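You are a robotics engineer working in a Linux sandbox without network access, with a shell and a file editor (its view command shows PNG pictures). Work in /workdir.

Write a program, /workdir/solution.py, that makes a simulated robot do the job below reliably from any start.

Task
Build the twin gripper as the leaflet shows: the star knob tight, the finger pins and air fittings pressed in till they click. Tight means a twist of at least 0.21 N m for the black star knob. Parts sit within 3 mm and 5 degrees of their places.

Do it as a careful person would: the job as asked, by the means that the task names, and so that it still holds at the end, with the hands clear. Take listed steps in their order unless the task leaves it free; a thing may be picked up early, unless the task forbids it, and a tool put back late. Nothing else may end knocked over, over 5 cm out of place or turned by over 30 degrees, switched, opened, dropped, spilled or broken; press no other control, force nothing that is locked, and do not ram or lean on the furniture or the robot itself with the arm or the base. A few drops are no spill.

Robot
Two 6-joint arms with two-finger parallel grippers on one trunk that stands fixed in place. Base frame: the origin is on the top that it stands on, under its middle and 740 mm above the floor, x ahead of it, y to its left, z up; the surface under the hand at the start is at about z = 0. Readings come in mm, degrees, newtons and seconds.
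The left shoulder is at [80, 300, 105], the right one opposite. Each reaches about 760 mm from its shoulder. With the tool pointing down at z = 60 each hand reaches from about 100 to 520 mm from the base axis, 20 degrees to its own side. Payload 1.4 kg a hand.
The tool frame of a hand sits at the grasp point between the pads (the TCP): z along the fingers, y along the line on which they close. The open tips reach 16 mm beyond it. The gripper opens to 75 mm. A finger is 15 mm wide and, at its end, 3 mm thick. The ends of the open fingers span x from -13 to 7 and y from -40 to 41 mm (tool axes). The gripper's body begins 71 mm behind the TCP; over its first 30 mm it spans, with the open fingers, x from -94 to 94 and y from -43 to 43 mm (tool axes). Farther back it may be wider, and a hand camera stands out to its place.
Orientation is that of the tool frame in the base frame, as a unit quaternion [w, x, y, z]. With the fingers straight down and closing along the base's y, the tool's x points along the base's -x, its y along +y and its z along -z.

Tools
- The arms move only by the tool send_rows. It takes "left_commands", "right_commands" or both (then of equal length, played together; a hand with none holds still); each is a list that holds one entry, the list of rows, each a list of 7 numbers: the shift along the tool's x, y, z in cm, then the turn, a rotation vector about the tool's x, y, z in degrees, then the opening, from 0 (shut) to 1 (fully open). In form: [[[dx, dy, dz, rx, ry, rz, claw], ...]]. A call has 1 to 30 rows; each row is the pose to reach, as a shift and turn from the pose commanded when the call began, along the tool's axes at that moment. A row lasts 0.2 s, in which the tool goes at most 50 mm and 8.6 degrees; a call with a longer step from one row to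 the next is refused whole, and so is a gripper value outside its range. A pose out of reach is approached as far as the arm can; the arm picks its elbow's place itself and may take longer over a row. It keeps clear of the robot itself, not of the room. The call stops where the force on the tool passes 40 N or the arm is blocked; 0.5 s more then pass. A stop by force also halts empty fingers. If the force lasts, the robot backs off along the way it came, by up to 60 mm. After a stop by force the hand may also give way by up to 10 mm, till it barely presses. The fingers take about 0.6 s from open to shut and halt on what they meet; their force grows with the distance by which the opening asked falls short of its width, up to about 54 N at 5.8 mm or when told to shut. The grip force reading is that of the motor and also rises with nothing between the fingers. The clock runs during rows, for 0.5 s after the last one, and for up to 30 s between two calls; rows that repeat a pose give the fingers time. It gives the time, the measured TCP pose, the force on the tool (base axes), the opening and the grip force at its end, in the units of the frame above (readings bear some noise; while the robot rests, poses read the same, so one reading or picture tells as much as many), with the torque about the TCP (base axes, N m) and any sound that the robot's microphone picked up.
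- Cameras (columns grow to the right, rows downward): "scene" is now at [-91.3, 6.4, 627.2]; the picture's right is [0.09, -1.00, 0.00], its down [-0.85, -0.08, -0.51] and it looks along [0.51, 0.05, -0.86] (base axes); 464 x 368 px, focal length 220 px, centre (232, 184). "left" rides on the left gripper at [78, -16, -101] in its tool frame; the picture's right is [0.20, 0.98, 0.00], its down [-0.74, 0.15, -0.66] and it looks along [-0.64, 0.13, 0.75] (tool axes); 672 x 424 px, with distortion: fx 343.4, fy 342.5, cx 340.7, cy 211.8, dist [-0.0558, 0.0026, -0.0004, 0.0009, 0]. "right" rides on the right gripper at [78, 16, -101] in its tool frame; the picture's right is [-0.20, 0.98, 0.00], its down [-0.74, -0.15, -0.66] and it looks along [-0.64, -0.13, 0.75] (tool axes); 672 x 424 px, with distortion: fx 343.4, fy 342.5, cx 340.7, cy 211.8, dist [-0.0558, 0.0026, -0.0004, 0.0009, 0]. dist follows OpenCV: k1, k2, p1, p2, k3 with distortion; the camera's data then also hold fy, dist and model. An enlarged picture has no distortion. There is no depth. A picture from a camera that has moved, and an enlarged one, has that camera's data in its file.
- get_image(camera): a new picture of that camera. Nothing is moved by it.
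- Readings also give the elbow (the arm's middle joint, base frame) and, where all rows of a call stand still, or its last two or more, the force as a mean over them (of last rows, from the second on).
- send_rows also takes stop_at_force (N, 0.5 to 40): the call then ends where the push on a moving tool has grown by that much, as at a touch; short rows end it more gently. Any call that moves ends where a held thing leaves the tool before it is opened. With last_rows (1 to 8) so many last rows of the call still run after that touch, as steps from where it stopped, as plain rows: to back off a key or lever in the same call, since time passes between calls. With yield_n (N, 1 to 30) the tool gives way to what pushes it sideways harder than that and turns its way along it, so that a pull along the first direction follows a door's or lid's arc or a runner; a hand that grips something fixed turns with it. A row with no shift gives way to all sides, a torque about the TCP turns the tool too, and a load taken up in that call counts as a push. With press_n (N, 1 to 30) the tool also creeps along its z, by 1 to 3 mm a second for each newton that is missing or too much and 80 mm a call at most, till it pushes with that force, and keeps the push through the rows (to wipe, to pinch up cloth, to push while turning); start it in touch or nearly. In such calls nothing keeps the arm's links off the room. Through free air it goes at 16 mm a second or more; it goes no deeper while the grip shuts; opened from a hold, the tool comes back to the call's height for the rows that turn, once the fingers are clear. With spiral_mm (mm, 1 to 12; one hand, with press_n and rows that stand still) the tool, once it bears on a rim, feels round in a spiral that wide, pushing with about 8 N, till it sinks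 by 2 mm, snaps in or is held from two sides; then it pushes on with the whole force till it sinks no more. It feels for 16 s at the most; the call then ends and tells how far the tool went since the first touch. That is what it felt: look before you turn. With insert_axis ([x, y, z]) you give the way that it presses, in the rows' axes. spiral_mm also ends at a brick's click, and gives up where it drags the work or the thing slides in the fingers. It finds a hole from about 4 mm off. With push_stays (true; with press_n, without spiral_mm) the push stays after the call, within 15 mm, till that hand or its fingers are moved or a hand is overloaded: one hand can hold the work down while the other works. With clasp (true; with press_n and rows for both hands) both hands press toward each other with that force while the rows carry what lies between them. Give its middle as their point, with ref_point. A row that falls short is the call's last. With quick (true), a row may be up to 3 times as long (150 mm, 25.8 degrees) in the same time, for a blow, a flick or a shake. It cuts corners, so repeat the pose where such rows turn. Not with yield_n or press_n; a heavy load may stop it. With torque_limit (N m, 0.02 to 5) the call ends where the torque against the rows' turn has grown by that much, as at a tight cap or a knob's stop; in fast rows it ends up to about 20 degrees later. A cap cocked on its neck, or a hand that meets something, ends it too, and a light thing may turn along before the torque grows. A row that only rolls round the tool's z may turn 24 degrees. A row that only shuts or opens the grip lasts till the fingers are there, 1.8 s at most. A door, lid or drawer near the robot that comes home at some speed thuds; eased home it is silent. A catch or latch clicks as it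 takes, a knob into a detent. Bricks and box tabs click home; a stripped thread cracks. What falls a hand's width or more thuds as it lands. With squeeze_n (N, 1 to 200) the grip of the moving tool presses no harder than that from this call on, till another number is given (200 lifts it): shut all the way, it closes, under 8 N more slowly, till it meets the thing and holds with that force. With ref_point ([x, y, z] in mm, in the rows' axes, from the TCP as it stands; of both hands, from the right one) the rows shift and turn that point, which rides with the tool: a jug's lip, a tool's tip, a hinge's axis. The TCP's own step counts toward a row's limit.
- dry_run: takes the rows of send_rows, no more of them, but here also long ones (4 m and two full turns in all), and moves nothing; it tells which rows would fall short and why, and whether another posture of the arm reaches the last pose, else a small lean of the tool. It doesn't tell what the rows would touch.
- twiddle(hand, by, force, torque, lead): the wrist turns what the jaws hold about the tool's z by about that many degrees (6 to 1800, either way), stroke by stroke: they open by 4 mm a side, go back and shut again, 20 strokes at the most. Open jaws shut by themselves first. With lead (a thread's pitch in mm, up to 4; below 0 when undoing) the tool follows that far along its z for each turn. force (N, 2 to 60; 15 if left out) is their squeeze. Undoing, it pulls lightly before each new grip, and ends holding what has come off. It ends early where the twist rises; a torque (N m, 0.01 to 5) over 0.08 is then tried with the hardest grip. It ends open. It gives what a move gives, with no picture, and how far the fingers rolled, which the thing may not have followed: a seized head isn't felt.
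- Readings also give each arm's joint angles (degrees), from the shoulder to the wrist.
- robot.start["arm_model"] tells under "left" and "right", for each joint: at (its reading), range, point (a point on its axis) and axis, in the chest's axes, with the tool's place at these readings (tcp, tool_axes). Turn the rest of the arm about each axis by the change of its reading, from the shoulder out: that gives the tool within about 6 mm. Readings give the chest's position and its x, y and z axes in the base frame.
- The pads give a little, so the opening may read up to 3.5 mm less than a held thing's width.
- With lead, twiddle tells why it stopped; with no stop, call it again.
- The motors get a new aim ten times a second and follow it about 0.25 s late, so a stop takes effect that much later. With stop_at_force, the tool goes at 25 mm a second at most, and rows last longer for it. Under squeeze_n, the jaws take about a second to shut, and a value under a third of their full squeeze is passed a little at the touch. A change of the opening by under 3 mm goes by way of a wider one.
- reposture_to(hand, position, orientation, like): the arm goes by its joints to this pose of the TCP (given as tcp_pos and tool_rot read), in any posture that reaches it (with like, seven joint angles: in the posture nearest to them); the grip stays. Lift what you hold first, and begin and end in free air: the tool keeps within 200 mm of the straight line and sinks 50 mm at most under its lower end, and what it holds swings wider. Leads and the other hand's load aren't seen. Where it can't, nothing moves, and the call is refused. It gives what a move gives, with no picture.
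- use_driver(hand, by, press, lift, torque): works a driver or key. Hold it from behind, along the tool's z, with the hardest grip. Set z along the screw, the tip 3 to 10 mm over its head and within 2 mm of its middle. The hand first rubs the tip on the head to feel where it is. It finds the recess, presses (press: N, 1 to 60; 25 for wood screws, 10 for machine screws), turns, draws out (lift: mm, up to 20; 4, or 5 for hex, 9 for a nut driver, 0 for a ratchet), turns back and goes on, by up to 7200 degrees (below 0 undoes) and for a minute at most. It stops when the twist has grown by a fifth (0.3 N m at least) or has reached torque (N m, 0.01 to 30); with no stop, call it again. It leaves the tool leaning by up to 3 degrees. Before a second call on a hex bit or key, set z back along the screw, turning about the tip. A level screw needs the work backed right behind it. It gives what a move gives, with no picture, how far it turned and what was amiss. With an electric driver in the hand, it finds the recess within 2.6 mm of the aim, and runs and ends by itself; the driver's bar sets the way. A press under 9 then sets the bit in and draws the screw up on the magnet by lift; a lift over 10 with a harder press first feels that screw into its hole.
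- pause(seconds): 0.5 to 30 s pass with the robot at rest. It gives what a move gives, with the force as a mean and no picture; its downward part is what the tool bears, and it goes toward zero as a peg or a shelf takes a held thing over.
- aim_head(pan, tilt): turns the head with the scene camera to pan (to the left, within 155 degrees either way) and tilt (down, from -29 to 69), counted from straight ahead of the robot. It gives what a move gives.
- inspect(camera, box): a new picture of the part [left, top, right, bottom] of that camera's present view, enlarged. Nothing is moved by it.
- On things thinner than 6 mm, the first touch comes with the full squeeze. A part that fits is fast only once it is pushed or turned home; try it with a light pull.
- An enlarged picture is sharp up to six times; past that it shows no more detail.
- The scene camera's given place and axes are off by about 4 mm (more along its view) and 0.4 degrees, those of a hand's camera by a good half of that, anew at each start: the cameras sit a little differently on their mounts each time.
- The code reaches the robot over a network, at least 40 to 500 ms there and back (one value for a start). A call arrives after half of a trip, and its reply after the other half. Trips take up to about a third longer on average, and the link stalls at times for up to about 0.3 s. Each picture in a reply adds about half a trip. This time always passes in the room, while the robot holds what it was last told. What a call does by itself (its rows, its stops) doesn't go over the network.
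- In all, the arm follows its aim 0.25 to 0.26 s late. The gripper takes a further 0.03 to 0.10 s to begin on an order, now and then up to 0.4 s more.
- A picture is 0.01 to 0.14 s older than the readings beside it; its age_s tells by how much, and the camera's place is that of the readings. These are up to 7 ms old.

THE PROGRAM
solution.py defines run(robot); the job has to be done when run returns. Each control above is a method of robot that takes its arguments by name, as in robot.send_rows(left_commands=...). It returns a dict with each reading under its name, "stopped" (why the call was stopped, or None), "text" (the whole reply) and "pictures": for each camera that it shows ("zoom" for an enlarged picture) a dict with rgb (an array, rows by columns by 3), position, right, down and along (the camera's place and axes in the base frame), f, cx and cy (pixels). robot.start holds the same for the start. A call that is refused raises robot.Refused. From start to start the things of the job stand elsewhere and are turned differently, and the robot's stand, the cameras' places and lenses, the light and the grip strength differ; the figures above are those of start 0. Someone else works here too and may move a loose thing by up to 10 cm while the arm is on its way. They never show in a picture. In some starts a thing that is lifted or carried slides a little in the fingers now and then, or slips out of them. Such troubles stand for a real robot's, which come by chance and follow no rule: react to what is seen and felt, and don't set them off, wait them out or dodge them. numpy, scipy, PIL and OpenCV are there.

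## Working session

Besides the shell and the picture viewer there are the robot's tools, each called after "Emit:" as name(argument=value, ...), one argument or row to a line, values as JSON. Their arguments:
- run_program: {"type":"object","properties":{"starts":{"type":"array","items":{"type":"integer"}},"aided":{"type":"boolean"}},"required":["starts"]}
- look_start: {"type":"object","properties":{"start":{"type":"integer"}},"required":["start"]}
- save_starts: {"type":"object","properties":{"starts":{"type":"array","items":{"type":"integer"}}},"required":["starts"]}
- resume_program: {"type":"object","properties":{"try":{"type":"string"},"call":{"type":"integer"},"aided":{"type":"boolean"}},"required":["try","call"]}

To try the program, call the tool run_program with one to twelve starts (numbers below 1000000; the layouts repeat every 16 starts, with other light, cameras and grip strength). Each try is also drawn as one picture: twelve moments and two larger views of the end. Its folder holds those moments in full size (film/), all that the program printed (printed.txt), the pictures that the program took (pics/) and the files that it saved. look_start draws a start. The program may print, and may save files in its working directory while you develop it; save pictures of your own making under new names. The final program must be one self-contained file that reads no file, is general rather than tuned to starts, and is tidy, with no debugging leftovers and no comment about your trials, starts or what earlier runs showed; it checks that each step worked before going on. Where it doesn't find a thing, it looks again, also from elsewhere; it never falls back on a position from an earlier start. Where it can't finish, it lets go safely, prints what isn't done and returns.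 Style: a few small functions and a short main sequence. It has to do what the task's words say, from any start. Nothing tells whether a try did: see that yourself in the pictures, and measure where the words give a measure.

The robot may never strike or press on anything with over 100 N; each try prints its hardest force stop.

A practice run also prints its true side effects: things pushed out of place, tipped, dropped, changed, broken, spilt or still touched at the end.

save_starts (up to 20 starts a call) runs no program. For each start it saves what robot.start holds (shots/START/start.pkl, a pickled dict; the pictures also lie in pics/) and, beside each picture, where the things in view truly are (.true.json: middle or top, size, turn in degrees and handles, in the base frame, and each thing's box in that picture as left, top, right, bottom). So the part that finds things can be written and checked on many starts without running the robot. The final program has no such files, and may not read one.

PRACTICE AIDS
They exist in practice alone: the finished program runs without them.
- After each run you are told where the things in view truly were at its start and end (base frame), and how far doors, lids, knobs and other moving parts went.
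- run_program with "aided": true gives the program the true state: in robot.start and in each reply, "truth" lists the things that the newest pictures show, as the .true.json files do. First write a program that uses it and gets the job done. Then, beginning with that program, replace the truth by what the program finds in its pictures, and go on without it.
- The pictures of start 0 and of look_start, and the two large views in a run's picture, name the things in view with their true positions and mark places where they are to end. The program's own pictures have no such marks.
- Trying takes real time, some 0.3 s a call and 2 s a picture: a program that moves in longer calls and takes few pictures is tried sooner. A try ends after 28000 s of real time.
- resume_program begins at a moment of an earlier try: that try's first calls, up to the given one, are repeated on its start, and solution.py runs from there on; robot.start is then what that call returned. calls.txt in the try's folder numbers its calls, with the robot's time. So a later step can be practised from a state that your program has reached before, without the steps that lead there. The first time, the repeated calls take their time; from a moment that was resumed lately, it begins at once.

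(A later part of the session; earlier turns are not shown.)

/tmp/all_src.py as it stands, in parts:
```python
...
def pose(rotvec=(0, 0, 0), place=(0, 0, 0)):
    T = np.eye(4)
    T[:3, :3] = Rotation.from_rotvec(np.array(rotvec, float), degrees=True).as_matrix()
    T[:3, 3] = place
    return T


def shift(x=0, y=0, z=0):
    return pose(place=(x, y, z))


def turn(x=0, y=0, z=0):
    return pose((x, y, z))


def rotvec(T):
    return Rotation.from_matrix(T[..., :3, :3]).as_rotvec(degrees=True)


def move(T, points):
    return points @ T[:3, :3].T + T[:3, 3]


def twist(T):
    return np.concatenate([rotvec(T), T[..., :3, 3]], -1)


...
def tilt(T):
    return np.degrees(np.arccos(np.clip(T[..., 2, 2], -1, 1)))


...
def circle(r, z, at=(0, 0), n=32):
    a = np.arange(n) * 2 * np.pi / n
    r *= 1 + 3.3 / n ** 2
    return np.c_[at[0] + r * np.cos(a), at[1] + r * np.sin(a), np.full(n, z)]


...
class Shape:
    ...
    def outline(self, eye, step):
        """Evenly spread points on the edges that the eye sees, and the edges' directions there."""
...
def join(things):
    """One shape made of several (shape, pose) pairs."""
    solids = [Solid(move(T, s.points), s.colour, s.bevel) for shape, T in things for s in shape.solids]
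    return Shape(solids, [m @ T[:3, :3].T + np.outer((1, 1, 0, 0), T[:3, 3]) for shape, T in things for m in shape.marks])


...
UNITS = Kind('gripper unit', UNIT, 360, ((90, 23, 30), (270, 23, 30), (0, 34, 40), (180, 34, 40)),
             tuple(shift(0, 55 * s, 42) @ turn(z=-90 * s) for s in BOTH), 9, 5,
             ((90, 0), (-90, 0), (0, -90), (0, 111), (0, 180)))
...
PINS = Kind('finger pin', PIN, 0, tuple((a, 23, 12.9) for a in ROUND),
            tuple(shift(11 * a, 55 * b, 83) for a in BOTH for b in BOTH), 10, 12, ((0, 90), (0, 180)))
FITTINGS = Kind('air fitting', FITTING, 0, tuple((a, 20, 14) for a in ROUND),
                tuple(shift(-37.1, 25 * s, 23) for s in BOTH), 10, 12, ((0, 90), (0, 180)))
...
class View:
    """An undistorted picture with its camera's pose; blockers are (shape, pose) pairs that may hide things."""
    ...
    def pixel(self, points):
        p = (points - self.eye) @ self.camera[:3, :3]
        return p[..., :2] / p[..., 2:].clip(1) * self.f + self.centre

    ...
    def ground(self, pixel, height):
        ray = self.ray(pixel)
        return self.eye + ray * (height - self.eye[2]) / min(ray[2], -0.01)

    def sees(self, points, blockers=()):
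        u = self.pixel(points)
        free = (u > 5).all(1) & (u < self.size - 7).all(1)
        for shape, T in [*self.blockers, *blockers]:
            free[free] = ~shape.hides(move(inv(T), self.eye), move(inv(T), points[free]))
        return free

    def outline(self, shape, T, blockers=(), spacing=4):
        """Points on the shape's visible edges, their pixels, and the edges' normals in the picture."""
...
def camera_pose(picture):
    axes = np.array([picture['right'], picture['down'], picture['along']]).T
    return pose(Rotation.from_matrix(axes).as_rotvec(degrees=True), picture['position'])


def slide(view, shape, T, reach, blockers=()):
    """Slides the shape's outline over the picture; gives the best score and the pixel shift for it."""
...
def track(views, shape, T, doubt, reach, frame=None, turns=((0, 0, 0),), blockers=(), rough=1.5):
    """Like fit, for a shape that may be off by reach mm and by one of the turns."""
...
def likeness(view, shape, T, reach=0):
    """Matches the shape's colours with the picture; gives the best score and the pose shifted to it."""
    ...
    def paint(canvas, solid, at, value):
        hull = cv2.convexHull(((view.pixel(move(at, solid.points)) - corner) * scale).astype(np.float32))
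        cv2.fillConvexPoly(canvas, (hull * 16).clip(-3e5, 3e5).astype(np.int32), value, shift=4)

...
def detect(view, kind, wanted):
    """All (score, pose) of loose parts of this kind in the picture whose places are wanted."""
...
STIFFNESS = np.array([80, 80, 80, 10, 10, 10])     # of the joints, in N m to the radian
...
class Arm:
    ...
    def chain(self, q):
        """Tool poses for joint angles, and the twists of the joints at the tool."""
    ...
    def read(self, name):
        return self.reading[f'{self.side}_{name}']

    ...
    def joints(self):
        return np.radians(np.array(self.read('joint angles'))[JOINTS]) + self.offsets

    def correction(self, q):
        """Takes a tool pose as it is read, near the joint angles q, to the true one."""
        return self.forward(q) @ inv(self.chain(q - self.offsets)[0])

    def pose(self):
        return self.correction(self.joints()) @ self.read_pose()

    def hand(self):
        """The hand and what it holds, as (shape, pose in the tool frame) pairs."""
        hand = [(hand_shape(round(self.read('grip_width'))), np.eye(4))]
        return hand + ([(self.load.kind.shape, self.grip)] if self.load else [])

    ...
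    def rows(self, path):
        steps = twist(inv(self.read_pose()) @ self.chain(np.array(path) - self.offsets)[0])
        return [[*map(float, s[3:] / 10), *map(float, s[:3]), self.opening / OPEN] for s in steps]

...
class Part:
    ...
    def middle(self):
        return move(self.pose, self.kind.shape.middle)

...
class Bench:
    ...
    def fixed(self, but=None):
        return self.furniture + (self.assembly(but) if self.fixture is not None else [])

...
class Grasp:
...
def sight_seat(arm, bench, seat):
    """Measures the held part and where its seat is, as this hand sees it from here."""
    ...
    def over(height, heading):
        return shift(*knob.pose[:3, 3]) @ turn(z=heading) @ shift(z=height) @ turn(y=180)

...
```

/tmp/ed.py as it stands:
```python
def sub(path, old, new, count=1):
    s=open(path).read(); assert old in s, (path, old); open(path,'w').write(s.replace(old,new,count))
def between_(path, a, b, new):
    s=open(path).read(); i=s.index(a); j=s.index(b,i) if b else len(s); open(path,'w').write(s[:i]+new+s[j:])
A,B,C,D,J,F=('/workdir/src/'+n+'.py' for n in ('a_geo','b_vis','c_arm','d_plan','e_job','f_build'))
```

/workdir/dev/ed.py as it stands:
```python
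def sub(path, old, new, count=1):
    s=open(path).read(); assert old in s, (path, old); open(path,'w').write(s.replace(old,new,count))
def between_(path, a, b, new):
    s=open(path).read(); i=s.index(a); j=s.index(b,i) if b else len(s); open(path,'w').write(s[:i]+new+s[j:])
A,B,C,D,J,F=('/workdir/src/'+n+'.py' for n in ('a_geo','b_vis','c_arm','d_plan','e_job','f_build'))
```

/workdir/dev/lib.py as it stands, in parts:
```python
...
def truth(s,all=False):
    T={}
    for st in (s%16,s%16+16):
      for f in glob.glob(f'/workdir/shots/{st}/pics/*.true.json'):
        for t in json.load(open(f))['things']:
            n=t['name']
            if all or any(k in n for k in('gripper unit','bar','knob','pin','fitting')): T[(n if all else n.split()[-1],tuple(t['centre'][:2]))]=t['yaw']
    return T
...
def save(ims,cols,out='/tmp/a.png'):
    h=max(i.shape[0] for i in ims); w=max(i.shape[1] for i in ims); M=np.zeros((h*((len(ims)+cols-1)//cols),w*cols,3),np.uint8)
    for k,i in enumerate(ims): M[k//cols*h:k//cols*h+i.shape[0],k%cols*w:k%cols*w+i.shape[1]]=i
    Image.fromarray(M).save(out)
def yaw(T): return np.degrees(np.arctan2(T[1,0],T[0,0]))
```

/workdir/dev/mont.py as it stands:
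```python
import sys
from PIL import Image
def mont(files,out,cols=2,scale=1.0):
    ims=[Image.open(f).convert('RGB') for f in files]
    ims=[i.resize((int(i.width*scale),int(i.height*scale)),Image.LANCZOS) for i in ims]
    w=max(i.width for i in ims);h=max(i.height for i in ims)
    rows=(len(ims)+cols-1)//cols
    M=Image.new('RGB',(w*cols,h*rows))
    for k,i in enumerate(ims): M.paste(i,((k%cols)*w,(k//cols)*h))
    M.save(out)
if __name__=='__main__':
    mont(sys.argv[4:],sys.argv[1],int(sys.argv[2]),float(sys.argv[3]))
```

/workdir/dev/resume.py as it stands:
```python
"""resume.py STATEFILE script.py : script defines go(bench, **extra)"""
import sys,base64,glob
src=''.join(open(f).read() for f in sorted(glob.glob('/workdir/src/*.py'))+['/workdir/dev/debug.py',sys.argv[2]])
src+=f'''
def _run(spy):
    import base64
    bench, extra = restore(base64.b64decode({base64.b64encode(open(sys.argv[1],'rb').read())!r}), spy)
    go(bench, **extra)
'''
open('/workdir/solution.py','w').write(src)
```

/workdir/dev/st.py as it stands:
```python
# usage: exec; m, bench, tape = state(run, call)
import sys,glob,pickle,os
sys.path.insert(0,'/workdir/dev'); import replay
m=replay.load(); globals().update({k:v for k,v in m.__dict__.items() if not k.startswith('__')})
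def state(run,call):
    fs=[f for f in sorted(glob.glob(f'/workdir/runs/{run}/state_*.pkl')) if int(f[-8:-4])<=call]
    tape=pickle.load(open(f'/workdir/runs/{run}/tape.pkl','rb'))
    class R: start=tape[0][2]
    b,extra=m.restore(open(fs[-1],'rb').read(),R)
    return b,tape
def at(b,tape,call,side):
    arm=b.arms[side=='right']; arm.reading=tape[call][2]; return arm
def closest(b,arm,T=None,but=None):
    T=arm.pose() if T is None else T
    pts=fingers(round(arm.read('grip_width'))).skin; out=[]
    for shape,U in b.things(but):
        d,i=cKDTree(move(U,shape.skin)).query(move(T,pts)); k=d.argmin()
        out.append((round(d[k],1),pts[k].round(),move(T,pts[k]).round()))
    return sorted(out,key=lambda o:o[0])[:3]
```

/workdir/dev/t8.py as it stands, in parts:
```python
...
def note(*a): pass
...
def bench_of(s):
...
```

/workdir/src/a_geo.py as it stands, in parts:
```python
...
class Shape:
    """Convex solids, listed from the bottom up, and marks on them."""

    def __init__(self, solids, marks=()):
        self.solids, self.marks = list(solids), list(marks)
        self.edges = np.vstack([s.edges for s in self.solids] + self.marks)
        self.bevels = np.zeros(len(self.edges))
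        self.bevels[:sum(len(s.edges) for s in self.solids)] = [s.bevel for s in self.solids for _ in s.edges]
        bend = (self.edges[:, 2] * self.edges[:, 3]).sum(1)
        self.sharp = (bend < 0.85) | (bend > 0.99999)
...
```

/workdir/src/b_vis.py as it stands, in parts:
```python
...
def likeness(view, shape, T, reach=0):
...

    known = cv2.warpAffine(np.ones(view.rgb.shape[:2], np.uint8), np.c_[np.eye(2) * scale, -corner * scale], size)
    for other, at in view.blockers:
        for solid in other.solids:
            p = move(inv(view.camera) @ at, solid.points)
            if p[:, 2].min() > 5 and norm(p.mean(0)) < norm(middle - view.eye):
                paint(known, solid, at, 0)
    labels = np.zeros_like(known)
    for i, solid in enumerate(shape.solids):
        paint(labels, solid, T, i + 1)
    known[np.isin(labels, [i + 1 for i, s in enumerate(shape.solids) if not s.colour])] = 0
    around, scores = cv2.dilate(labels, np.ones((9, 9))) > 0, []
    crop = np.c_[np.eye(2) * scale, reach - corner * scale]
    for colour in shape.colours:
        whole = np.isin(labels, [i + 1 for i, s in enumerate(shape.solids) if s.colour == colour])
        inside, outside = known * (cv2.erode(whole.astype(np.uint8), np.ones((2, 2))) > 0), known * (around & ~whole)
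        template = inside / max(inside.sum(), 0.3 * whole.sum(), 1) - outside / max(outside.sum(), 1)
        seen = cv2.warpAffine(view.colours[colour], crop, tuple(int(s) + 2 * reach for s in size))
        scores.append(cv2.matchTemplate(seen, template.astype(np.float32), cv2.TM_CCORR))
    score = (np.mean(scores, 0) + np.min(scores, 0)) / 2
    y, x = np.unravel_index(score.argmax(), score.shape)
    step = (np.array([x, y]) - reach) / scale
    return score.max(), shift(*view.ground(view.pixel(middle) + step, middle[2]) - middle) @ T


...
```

```bash
cd /workdir && cat > /tmp/a.py <<'E'
exec(open('/workdir/dev/st.py').read())
import time
def draw(v,items):
    im=(255*(v.rgb/255)**.7).astype(np.uint8).copy()
    for shape,T in items:
        for x,y in v.outline(shape,T,(),5)[1]: cv2.circle(im,(int(x*16),int(y*16)),8,(0,255,0),-1,cv2.LINE_AA,4)
    return im
ims=[]
for run,lo,hi,kind,spot in (('023_start32',98,145,UNITS,(230,388,20)),('024_start35',404,430,PINS,(345,-10,7)),('024_start34',568,590,FITTINGS,(372,-142,7))):
    b,t=state(run,lo); spot=np.array(spot,float)
    for c in range(lo,hi):
        n,kw,r=t[c]
        if n=='send_rows':
            for a in b.arms: a.reading=r
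        if n!='inspect': continue
        p=r['pictures']['zoom']
        if kw['camera']=='scene': v=View(p,b.scene_error@camera_pose(p),b.fixed())
        else:
            a=b.arms[kw['camera']=='right']; v=View(p,a.correction(a.joints())@camera_pose(p)@a.lens,b.fixed()); v.blockers.append((a.hand()[0][0],a.pose()))
        if not v.sees(spot[None])[0] or p['f']>700 and kw['camera']!='scene': continue
        t0=time.time(); res=detect(v,kind,lambda s:norm(s-spot)<50)
        print(run,c,kw['camera'],[(round(float(s),2),move(T,kind.shape.middle).round(),T[2,:3].round(1)) for s,T in res],round(time.time()-t0,1))
        im=draw(v,[(kind.shape,T) for s,T in res]); u=v.pixel(spot).astype(int); im=np.pad(im,((80,80),(80,80),(0,0)))[u[1]:u[1]+160,u[0]:u[0]+160]
        ims.append(cv2.resize(im,(320,320),interpolation=cv2.INTER_CUBIC))
while len(ims)%4: ims.append(0*ims[0])
Image.fromarray(np.vstack([np.hstack(ims[i:i+4]) for i in range(0,len(ims),4)])).save('/tmp/m.png')
E
python3 /tmp/a.py
```

```text
023_start32 108 scene [(0.84, array([232., 384.,  20.]), array([-0., -1.,  0.]))] 1.1
023_start32 111 scene [(0.86, array([232., 384.,  20.]), array([ 0., -1.,  0.]))] 0.8
023_start32 117 left [(0.61, array([238., 385.,  20.]), array([0., 1., 0.]))] 1.9
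023_start32 131 scene [(0.79, array([232., 385.,  20.]), array([1., 0., 0.]))] 1.8
023_start32 134 scene [(0.8, array([232., 386.,  20.]), array([ 0., -1.,  0.]))] 1.7
023_start32 140 left [(0.85, array([232., 387.,  21.]), array([ 0., -1., -0.]))] 1.1
024_start35 414 scene [(0.79, array([347.,   2.,   6.]), array([-1., -0., -0.]))] 0.5
024_start35 417 scene [(0.84, array([344.,  -8.,   6.]), array([-1., -0., -0.]))] 0.7
024_start34 579 scene [(0.83, array([ 368., -142.,    7.]), array([-1.,  0.,  0.]))] 0.3
024_start34 580 scene [(0.76, array([ 368., -142.,    7.]), array([-1.,  0., -0.]))] 0.3
024_start34 587 right [(0.77, array([ 375., -144.,    8.]), array([-1., -0., -0.]))] 0.4
```

View /tmp/m.png

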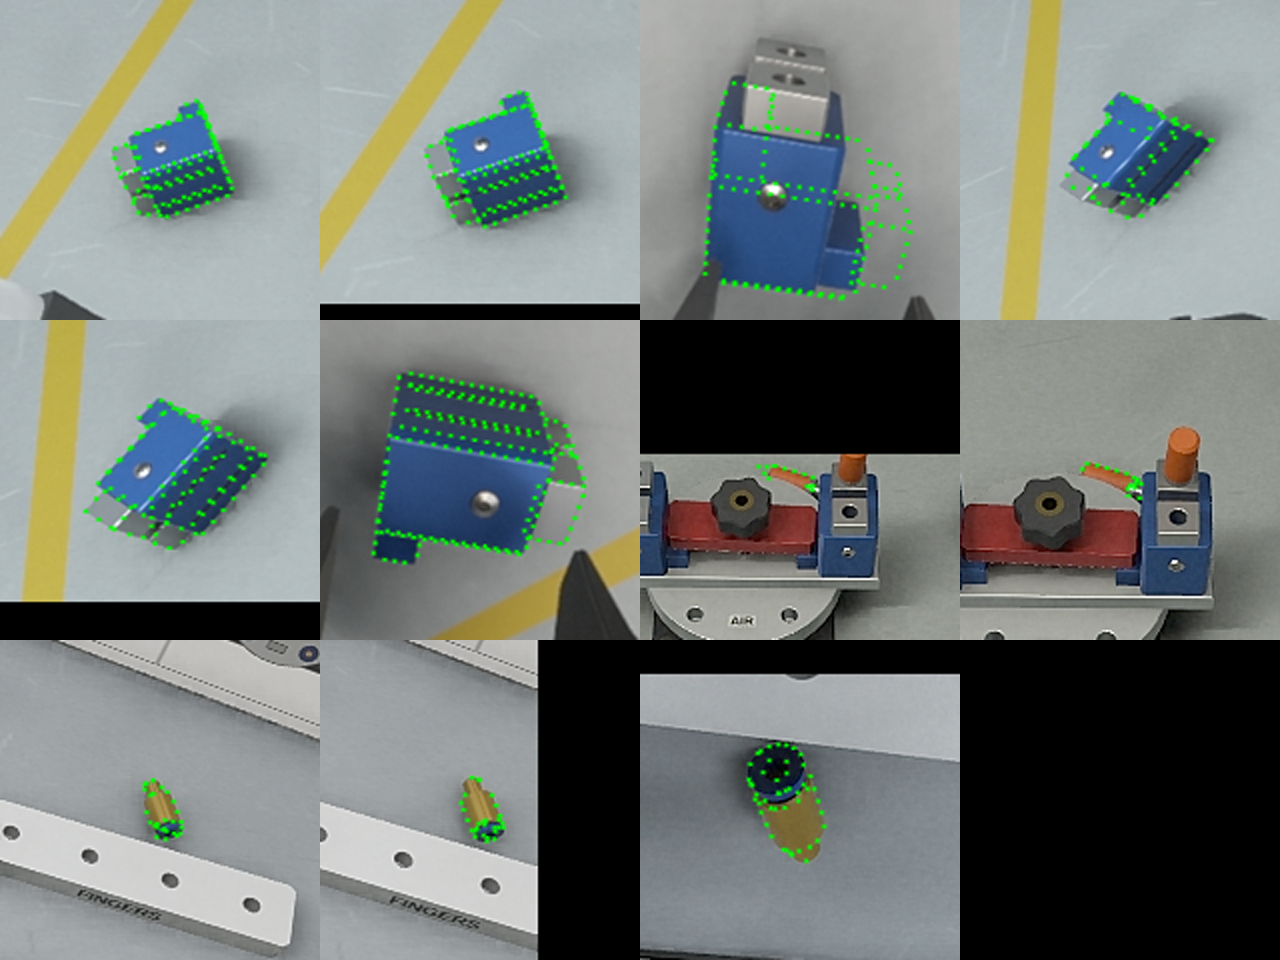

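```bash
cd /workdir && cat > /tmp/e.py <<'E'
exec(open('/workdir/dev/ed.py').read())
between_(B, "def recognise(view, kind, pixel):", "def detect(", '''def candidates(view, kind, rest, pixel):
    """The likeliest few poses for a part that shows at the pixel and rests in a given way."""
    shape, period = kind.shape, kind.period if abs(rest[2, 2]) > 0.9 else 360
    place, chosen = shift(*view.ground(pixel, move(rest, shape.middle)[2])[:2]), []
    guesses = [likeness(view, shape, place @ turn(z=a) @ rest, 26)
               for a in np.linspace(0, period, int(period / 12) or 1, endpoint=False)]
    reach = 6 * view.f / norm(place[:3, 3] - view.eye)
    guesses = [(score + 1.5 * slide(view, shape, T, reach)[0], T) for score, T in guesses if score > 0.35]
    for _, T in sorted(guesses, key=lambda g: -g[0]):
        if all(norm(rotvec(inv(U) @ T)) > 0.06 * period for U in chosen):
            chosen.append(T)
    return chosen[:3]


def recognise(view, kind, pixel):
    """The best (score, pose) for a part of this kind that shows at the pixel, upright or fallen over."""
    results = [(0, None)]
    for rest in kind.rests:
        for T in candidates(view, kind, rest, pixel):
            T, found = track([view], kind.shape, T, (0.7, 0.7, 10, 5, 5, 2), 7)
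            results.append((0.55 * likeness(view, kind.shape, T, 1)[0] + 0.45 * found - 0.04 * (tilt(rest) > 1), T))
        if max(score for score, _ in results) > 0.84:
            break
    return max(results, key=lambda r: r[0])


''')
E
python3 /tmp/e.py; python3 /tmp/a.py; cat > /tmp/b.py <<'E'
exec(open('/workdir/dev/t8.py').read().split("if __name__")[0])
for s in map(int,sys.argv[1:]):
    b=bench_of(s); T=truth(s); o=[]
    for p in b.loose:
        k=p.kind.name.split()[-1]; c=[(norm(np.array(xy)-p.middle[:2]),y) for (n,xy),y in T.items() if n==k]
        d,y=min(c,default=(999,0)); e=(yaw(p.pose)-y+90)%180-90 if k=='bar' else (yaw(p.pose)-y+180)%360-180 if k=='unit' else 0
        o.append('%s %.2f'%(k[:3],p.score)+(' d%.0f'%d if d>13 else '')+(' yaw%.0f'%e if abs(e)>8 else '')+(' FALLEN' if tilt(p.pose)>20 else ''))
    print(s,len(o),'; '.join(o),round(b.t),flush=True)
E
(python3 /tmp/b.py 0 1 2 3 4 5 6 7 > /tmp/o1 2>&1 & python3 /tmp/b.py 8 9 10 11 12 13 14 15 > /tmp/o2 2>&1; wait); cat /tmp/o1 /tmp/o2
```

```text
023_start32 108 scene [(0.84, array([232., 384.,  20.]), array([-0., -1.,  0.]))] 1.3
023_start32 111 scene [(0.87, array([232., 384.,  20.]), array([ 0., -1.,  0.]))] 1.4
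023_start32 117 left [(0.82, array([230., 386.,  21.]), array([-0., -1.,  0.]))] 3.4
023_start32 131 scene [(0.8, array([232., 386.,  20.]), array([-0., -1.,  0.]))] 2.5
023_start32 134 scene [(0.8, array([232., 386.,  20.]), array([ 0., -1.,  0.]))] 3.0
023_start32 140 left [(0.86, array([232., 387.,  21.]), array([ 0., -1., -0.]))] 1.9
024_start35 414 scene [(0.82, array([347.,   2.,   6.]), array([-1., -0., -0.]))] 0.8
024_start35 417 scene [(0.84, array([344.,  -8.,   6.]), array([-1., -0., -0.]))] 0.9
024_start34 579 scene [(0.84, array([ 368., -142.,    7.]), array([-1., -0.,  0.]))] 0.5
024_start34 580 scene [(0.77, array([ 368., -142.,    7.]), array([-1.,  0., -0.]))] 0.5
024_start34 587 right [(0.78, array([ 375., -144.,    8.]), array([-1.,  0., -0.]))] 0.7
0 10 uni 0.94; uni 0.91; bar 0.92; kno 0.77; pin 0.93; pin 0.91; pin 0.89 d138; pin 0.86; fit 0.86; fit 0.82 24
1 9 uni 0.92; uni 0.92; kno 0.78; pin 0.93 d999; pin 0.92 d999; pin 0.90 d999; pin 0.89 d999; fit 0.86 d999; fit 0.83 d999 38
2 10 uni 0.93; uni 0.92 d367 yaw166; bar 0.92; kno 0.84; pin 0.95; pin 0.93; pin 0.93; pin 0.89; fit 0.83; fit 0.81 24
3 10 uni 0.93; uni 0.92; bar 0.89; kno 0.83; pin 0.93 d362; pin 0.92; pin 0.90 d220; pin 0.88 d285; fit 0.85 d999; fit 0.82 d999 27
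4 10 uni 0.94; uni 0.92; bar 0.91; kno 0.85; pin 0.92; pin 0.91; pin 0.90; pin 0.88; fit 0.84; fit 0.76 26
5 10 uni 0.94; uni 0.94; bar 0.93; kno 0.82; pin 0.92; pin 0.92; pin 0.91; pin 0.91; fit 0.80 d86; fit 0.78 22
6 10 uni 0.92; uni 0.91; bar 0.94; kno 0.76; pin 0.94; pin 0.92 d205; pin 0.92 d170; pin 0.91 d382; fit 0.83 d999; fit 0.81 d999 16
7 10 uni 0.92; uni 0.89; bar 0.86; kno 0.80; pin 0.93; pin 0.92 d229; pin 0.91 d148; pin 0.90; fit 0.86 d999; fit 0.83 d999 19
8 10 uni 0.96; uni 0.93; bar 0.94; kno 0.81; pin 0.95 d302; pin 0.93; pin 0.92 d312; pin 0.89; fit 0.86 d999; fit 0.84 d999 25
9 10 uni 0.89; uni 0.89; bar 0.89; kno 0.75 d13; pin 0.95; pin 0.94; pin 0.92; pin 0.91; fit 0.85 d125; fit 0.84 28
10 10 uni 0.87; uni 0.86; bar 0.93; kno 0.76; pin 0.93; pin 0.91; pin 0.90 d261; pin 0.90 d223; fit 0.90 d170; fit 0.86 28
11 9 uni 0.93 d14; uni 0.90 d15; kno 0.80 d14; pin 0.91 d133; pin 0.90 d197; pin 0.89; pin 0.87 d145; fit 0.86 d999; fit 0.81 d999 31
12 9 uni 0.94; uni 0.93; bar 0.94; pin 0.89; pin 0.89; pin 0.88; pin 0.88; fit 0.84; fit 0.81 36
13 10 uni 0.92; uni 0.91; bar 0.92; kno 0.80; pin 0.94 d169; pin 0.93 d334; pin 0.88 d73; pin 0.87; fit 0.87 d999; fit 0.80 d999 22
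14 10 uni 0.93; uni 0.92; bar 0.97; kno 0.83; pin 0.92 d178; pin 0.89 d202; pin 0.88; pin 0.86; fit 0.84; fit 0.81 d278 15
15 10 uni 0.92; uni 0.91; bar 0.91; kno 0.80; pin 0.91; pin 0.90; pin 0.89; pin 0.89; fit 0.84 d311; fit 0.78 17
```

```bash
cd /workdir && cat > /tmp/e.py <<'E'
exec(open('/workdir/dev/ed.py').read())
sub(B, '''    for i, solid in enumerate(shape.solids):
        paint(labels, solid, T, i + 1)
''', '''    for i in np.argsort([-norm(move(T, solid.points.mean(0)) - view.eye) for solid in shape.solids]):
        paint(labels, shape.solids[i], T, int(i) + 1)
''')
sub(B, '''        scores.append(cv2.matchTemplate(seen, template.astype(np.float32), cv2.TM_CCORR))
''', '''        scores.append((whole.sum(), cv2.matchTemplate(seen, template.astype(np.float32), cv2.TM_CCORR)))
    scores = [score for area, score in scores if area >= 0.04 * max(area for area, _ in scores)]
''')
sub(A, '"""Convex solids, listed from the bottom up, and marks on them."""', '"""Convex solids and marks on them."""')
E
python3 /tmp/e.py; python3 /tmp/a.py; (python3 /tmp/b.py 0 1 4 > /tmp/o1 2>&1 & python3 /tmp/b.py 9 10 15 > /tmp/o2 2>&1; wait); cat /tmp/o1 /tmp/o2
cat > dev/x1.py <<'E'
def go(bench, seen, seat, side, index):
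    arm = bench.arms[side == 'right']
    for a in bench.arms: a.reading = bench.robot.start
    send = arm.robot.send_rows
    height = (inv(seen) @ arm.pose() @ arm.grip)[2, 3]
    note('before', twist(inv(seen) @ arm.pose() @ arm.grip))
    T, q = arm.pose(), arm.joints()
    J = arm.chain(q)[1]
    give = -(J[:, 3:] + np.cross(np.radians(J[:, :3]), T[:3, :3] @ arm.grip[:3, 3]))[:, 2] / 1000 / STIFFNESS
    note('give per 20 N', np.degrees(give * 20))
    for k in range(5):
        arm.send(arm.rows([arm.joints() + s * 4 * give for s in (0.5, 1, 1)]))
        note('F', 4 * k + 4, arm.clicked, arm.read('wrist_force'), arm.read('torque'), twist(inv(seen) @ arm.pose() @ arm.grip), np.degrees(arm.joints() - q))
    for k in range(5):
        arm.send(arm.rows([arm.joints() - s * 4 * give for s in (0.5, 1, 1)]))
    note('F0', arm.read('wrist_force'), twist(inv(seen) @ arm.pose() @ arm.grip))
    seen = sight_seat(arm, bench, seat)
    note('after', twist(inv(seen) @ arm.pose() @ arm.grip))
E
python3 dev/resume.py runs/024_start38/state_0425.pkl dev/x1.py
```

```text
023_start32 108 scene [(0.84, array([232., 384.,  20.]), array([-0., -1.,  0.]))] 1.3
023_start32 111 scene [(0.87, array([232., 384.,  20.]), array([ 0., -1.,  0.]))] 1.3
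023_start32 117 left [(0.82, array([230., 386.,  21.]), array([-0., -1.,  0.]))] 2.7
023_start32 131 scene [(0.8, array([232., 386.,  20.]), array([-0., -1.,  0.]))] 1.7
023_start32 134 scene [(0.8, array([232., 386.,  20.]), array([ 0., -1.,  0.]))] 1.8
023_start32 140 left [(0.86, array([232., 387.,  21.]), array([ 0., -1., -0.]))] 1.1
024_start35 414 scene [(0.89, array([343.,  -8.,   6.]), array([-1.,  0., -0.]))] 0.4
024_start35 417 scene [(0.89, array([344.,  -8.,   6.]), array([-1.,  0., -0.]))] 0.5
024_start34 579 scene [(0.84, array([ 368., -142.,    7.]), array([-1., -0.,  0.]))] 0.3
024_start34 580 scene [(0.77, array([ 368., -142.,    7.]), array([-1.,  0., -0.]))] 0.3
024_start34 587 right [(0.78, array([ 375., -144.,    8.]), array([-1.,  0., -0.]))] 0.4
0 10 uni 0.94; uni 0.91; bar 0.92; kno 0.77; pin 0.93; pin 0.91; pin 0.89 d138; pin 0.86; fit 0.86; fit 0.82 21
1 9 uni 0.92; uni 0.92; kno 0.78; pin 0.93 d999; pin 0.92 d999; pin 0.90 d999; pin 0.89 d999; fit 0.86 d999; fit 0.83 d999 46
4 10 uni 0.94; uni 0.92; bar 0.91; kno 0.85; pin 0.92; pin 0.91; pin 0.90; pin 0.88; fit 0.84; fit 0.76 26
9 10 uni 0.89; uni 0.89; bar 0.89; kno 0.75 d13; pin 0.95; pin 0.94; pin 0.92; pin 0.91; fit 0.85 d125; fit 0.84 26
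10 10 uni 0.87; uni 0.86; bar 0.93; kno 0.76; pin 0.93; pin 0.91; pin 0.90 d261; pin 0.90 d223; fit 0.90 d170; fit 0.86 33
15 10 uni 0.92; uni 0.91; bar 0.91; kno 0.80; pin 0.91; pin 0.90; pin 0.89; pin 0.89; fit 0.84 d311; fit 0.78 24
```

Emit:
resume_program(
  try="024_start38",
  call=425,
)

```text
start 38: the program ran to its end; ended at 932 s after 12 calls; force stops 0; side effects: tg finger1 is still touched; picture: runs/027_start38/film.png
truly, at the start (base frame, mm): blue gripper unit middle [392.0, 9.0, 25.0], turned -147.0 degrees; blue gripper unit middle [156.0, -7.0, 25.0], turned -166.0 degrees; red clamp bar middle [313.0, 217.0, 6.0], turned -170.0 degrees; orange finger pin middle [401.0, 90.0, 19.0], turned 75.0 degrees; black star knob middle [417.0, 239.0, 10.0], turned -177.0 degrees; green lens middle [320.0, -425.0, 19.0], turned -90.0 degrees; yellow lamp unit middle [235.0, -340.0, 19.0], turned -90.0 degrees; red lamp unit middle [325.0, -510.0, 19.0], turned -90.0 degrees; black terminal base middle [230.0, -510.0, 15.0], turned -90.0 degrees; leaflet middle [570.0, 33.0, 133.0], turned -94.0 degrees; leaflet middle [549.0, -630.0, 133.0], turned -90.0 degrees; scrap tray middle [235.0, 630.0, 14.0], turned -90.0 degrees
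truly, at the end (base frame, mm): blue gripper unit middle [280.0, 21.0, 67.0], turned 90.0 degrees; blue gripper unit middle [280.0, 119.0, 67.0], turned -90.0 degrees; red clamp bar middle [281.0, 70.0, 59.0], turned 88.0 degrees; orange finger pin middle [401.0, 90.0, 19.0], turned 75.0 degrees; orange finger pin middle [293.0, 130.0, 112.0], turned 50.0 degrees; black star knob middle [280.0, 70.0, 75.0], turned 179.0 degrees; scrap tray middle [235.0, 630.0, 14.0], turned -90.0 degrees; leaflet middle [570.0, 33.0, 133.0], turned -94.0 degrees; leaflet middle [449.0, 790.0, 133.0], turned -90.0 degrees
```

```bash
cd /workdir/runs/027_start38 && cat notes.txt | sed 's/  */ /g' | cut -c1-220; python3 ../../dev/mont.py /tmp/m.png 2 1 v*
```

```text
 0 before [ 0.64 0.18 0.04 -0.04 -0.28 8.89]
 0 give per 20 N [-0. 6.51 5. 11.12 0.09 -0.14]
 1 F 4 False [-0.7, -0.6, 3.9] [0.04, 0.01, -0.02] [ 0.21 0.39 0.13 -0.57 -0.85 7.58] [ 0. 0.3 -0.3 0.5 -0.2 0. ]
 2 F 8 False [-1.0, -0.5, 5.9] [0.04, 0.0, 0.03] [ 0. 0.49 0.25 -1.1 -1.56 6.05] [ 0. 0.4 -0.2 0.5 -0.4 0. ]
 3 F 12 False [0.3, 0.5, 11.5] [0.04, 0.01, 0.01] [-0.18 0.6 0.27 -1.65 -2.82 5. ] [ 0. 0.3 0.1 0.5 -0.6 0.1]
 4 F 16 False [0.1, 0.6, 15.0] [0.02, -0.01, 0.03] [-0.32 0.84 0.16 -2.55 -4.45 3.63] [ 0.1 0. 0.9 0.1 -0.6 0.2]
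 5 F 20 False [-0.4, 0.5, 17.8] [0.13, -0.02, -0.03] [-0.58 0.83 0.26 -2.66 -5.81 1.74] [ 0.1 0. 1.2 0.1 -0.8 0.2]
 10 F0 [-1.7, -3.2, -2.2] [ 0.19 0.16 0.07 1.18 3.36 10.15]
 11 load 0.74 [-0.13 -0. 0.12 -0. -0.03 -0.01]
 11 shot 1 load
 12 seat 0.83 [0.4 0.51 0.02 1.23 0.62 0.4 ]
 12 shot 2 seat
 12 after [ 0.15 0.29 0.18 0.08 3.56 10.72]
 12 END 929.90 34.31
```

View /tmp/m.png

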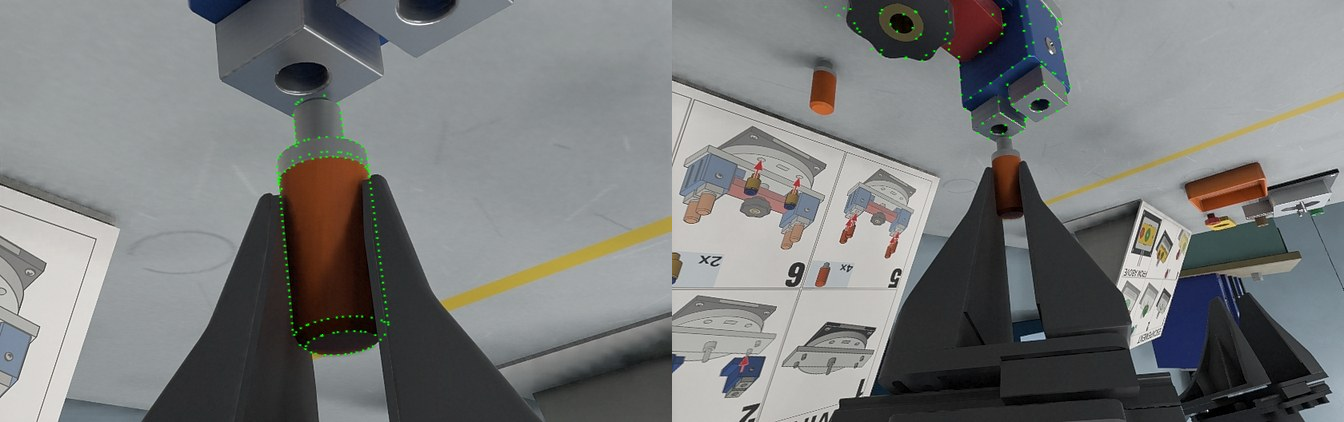

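```bash
cd /workdir; ls; ls dev bak; wc -l src/*.py; cat build.sh
```

```text
bak
build.sh
dev
pics
runs
shots
solution.py
src
start0
states
bak:
v1
v2
v3
v4

dev:
an4.py
armerr.py
armerr2.py
ba0.py
basic.py
collect.py
debug.py
ed.py
exp1.py
exp2.py
exp3.py
exp4.py
fitdims.py
fitfing.py
fitfix.py
fitparts.py
fix16.pkl
fixviews.pkl
kin.py
lib.py
mont.py
n.sh
replay.py
resume.py
show.py
st.py
t1.py
t10.py
t11.py
t2.py
t3.py
t4.py
t5.py
t6.py
t7.py
t8.py
t9.py
tape.py
tr.sh
vis0.py
vis1.py
x1.py
x_dry.py
x_ilc.py
x_knob.py
x_knob2.py
x_tap.py
x_wig.py
  253 src/a_geo.py
  243 src/b_vis.py
  218 src/c_arm.py
  258 src/d_plan.py
  161 src/e_job.py
  308 src/f_build.py
 1441 total
#!/bin/bash
cd /workdir
if [ "$1" = final ]; then cat src/*.py | grep -v '  # dev$' > solution.py; else cat src/*.py dev/debug.py $1 > solution.py; fi
python3 -c "import ast;ast.parse(open('/workdir/solution.py').read())" && wc -l solution.py
```

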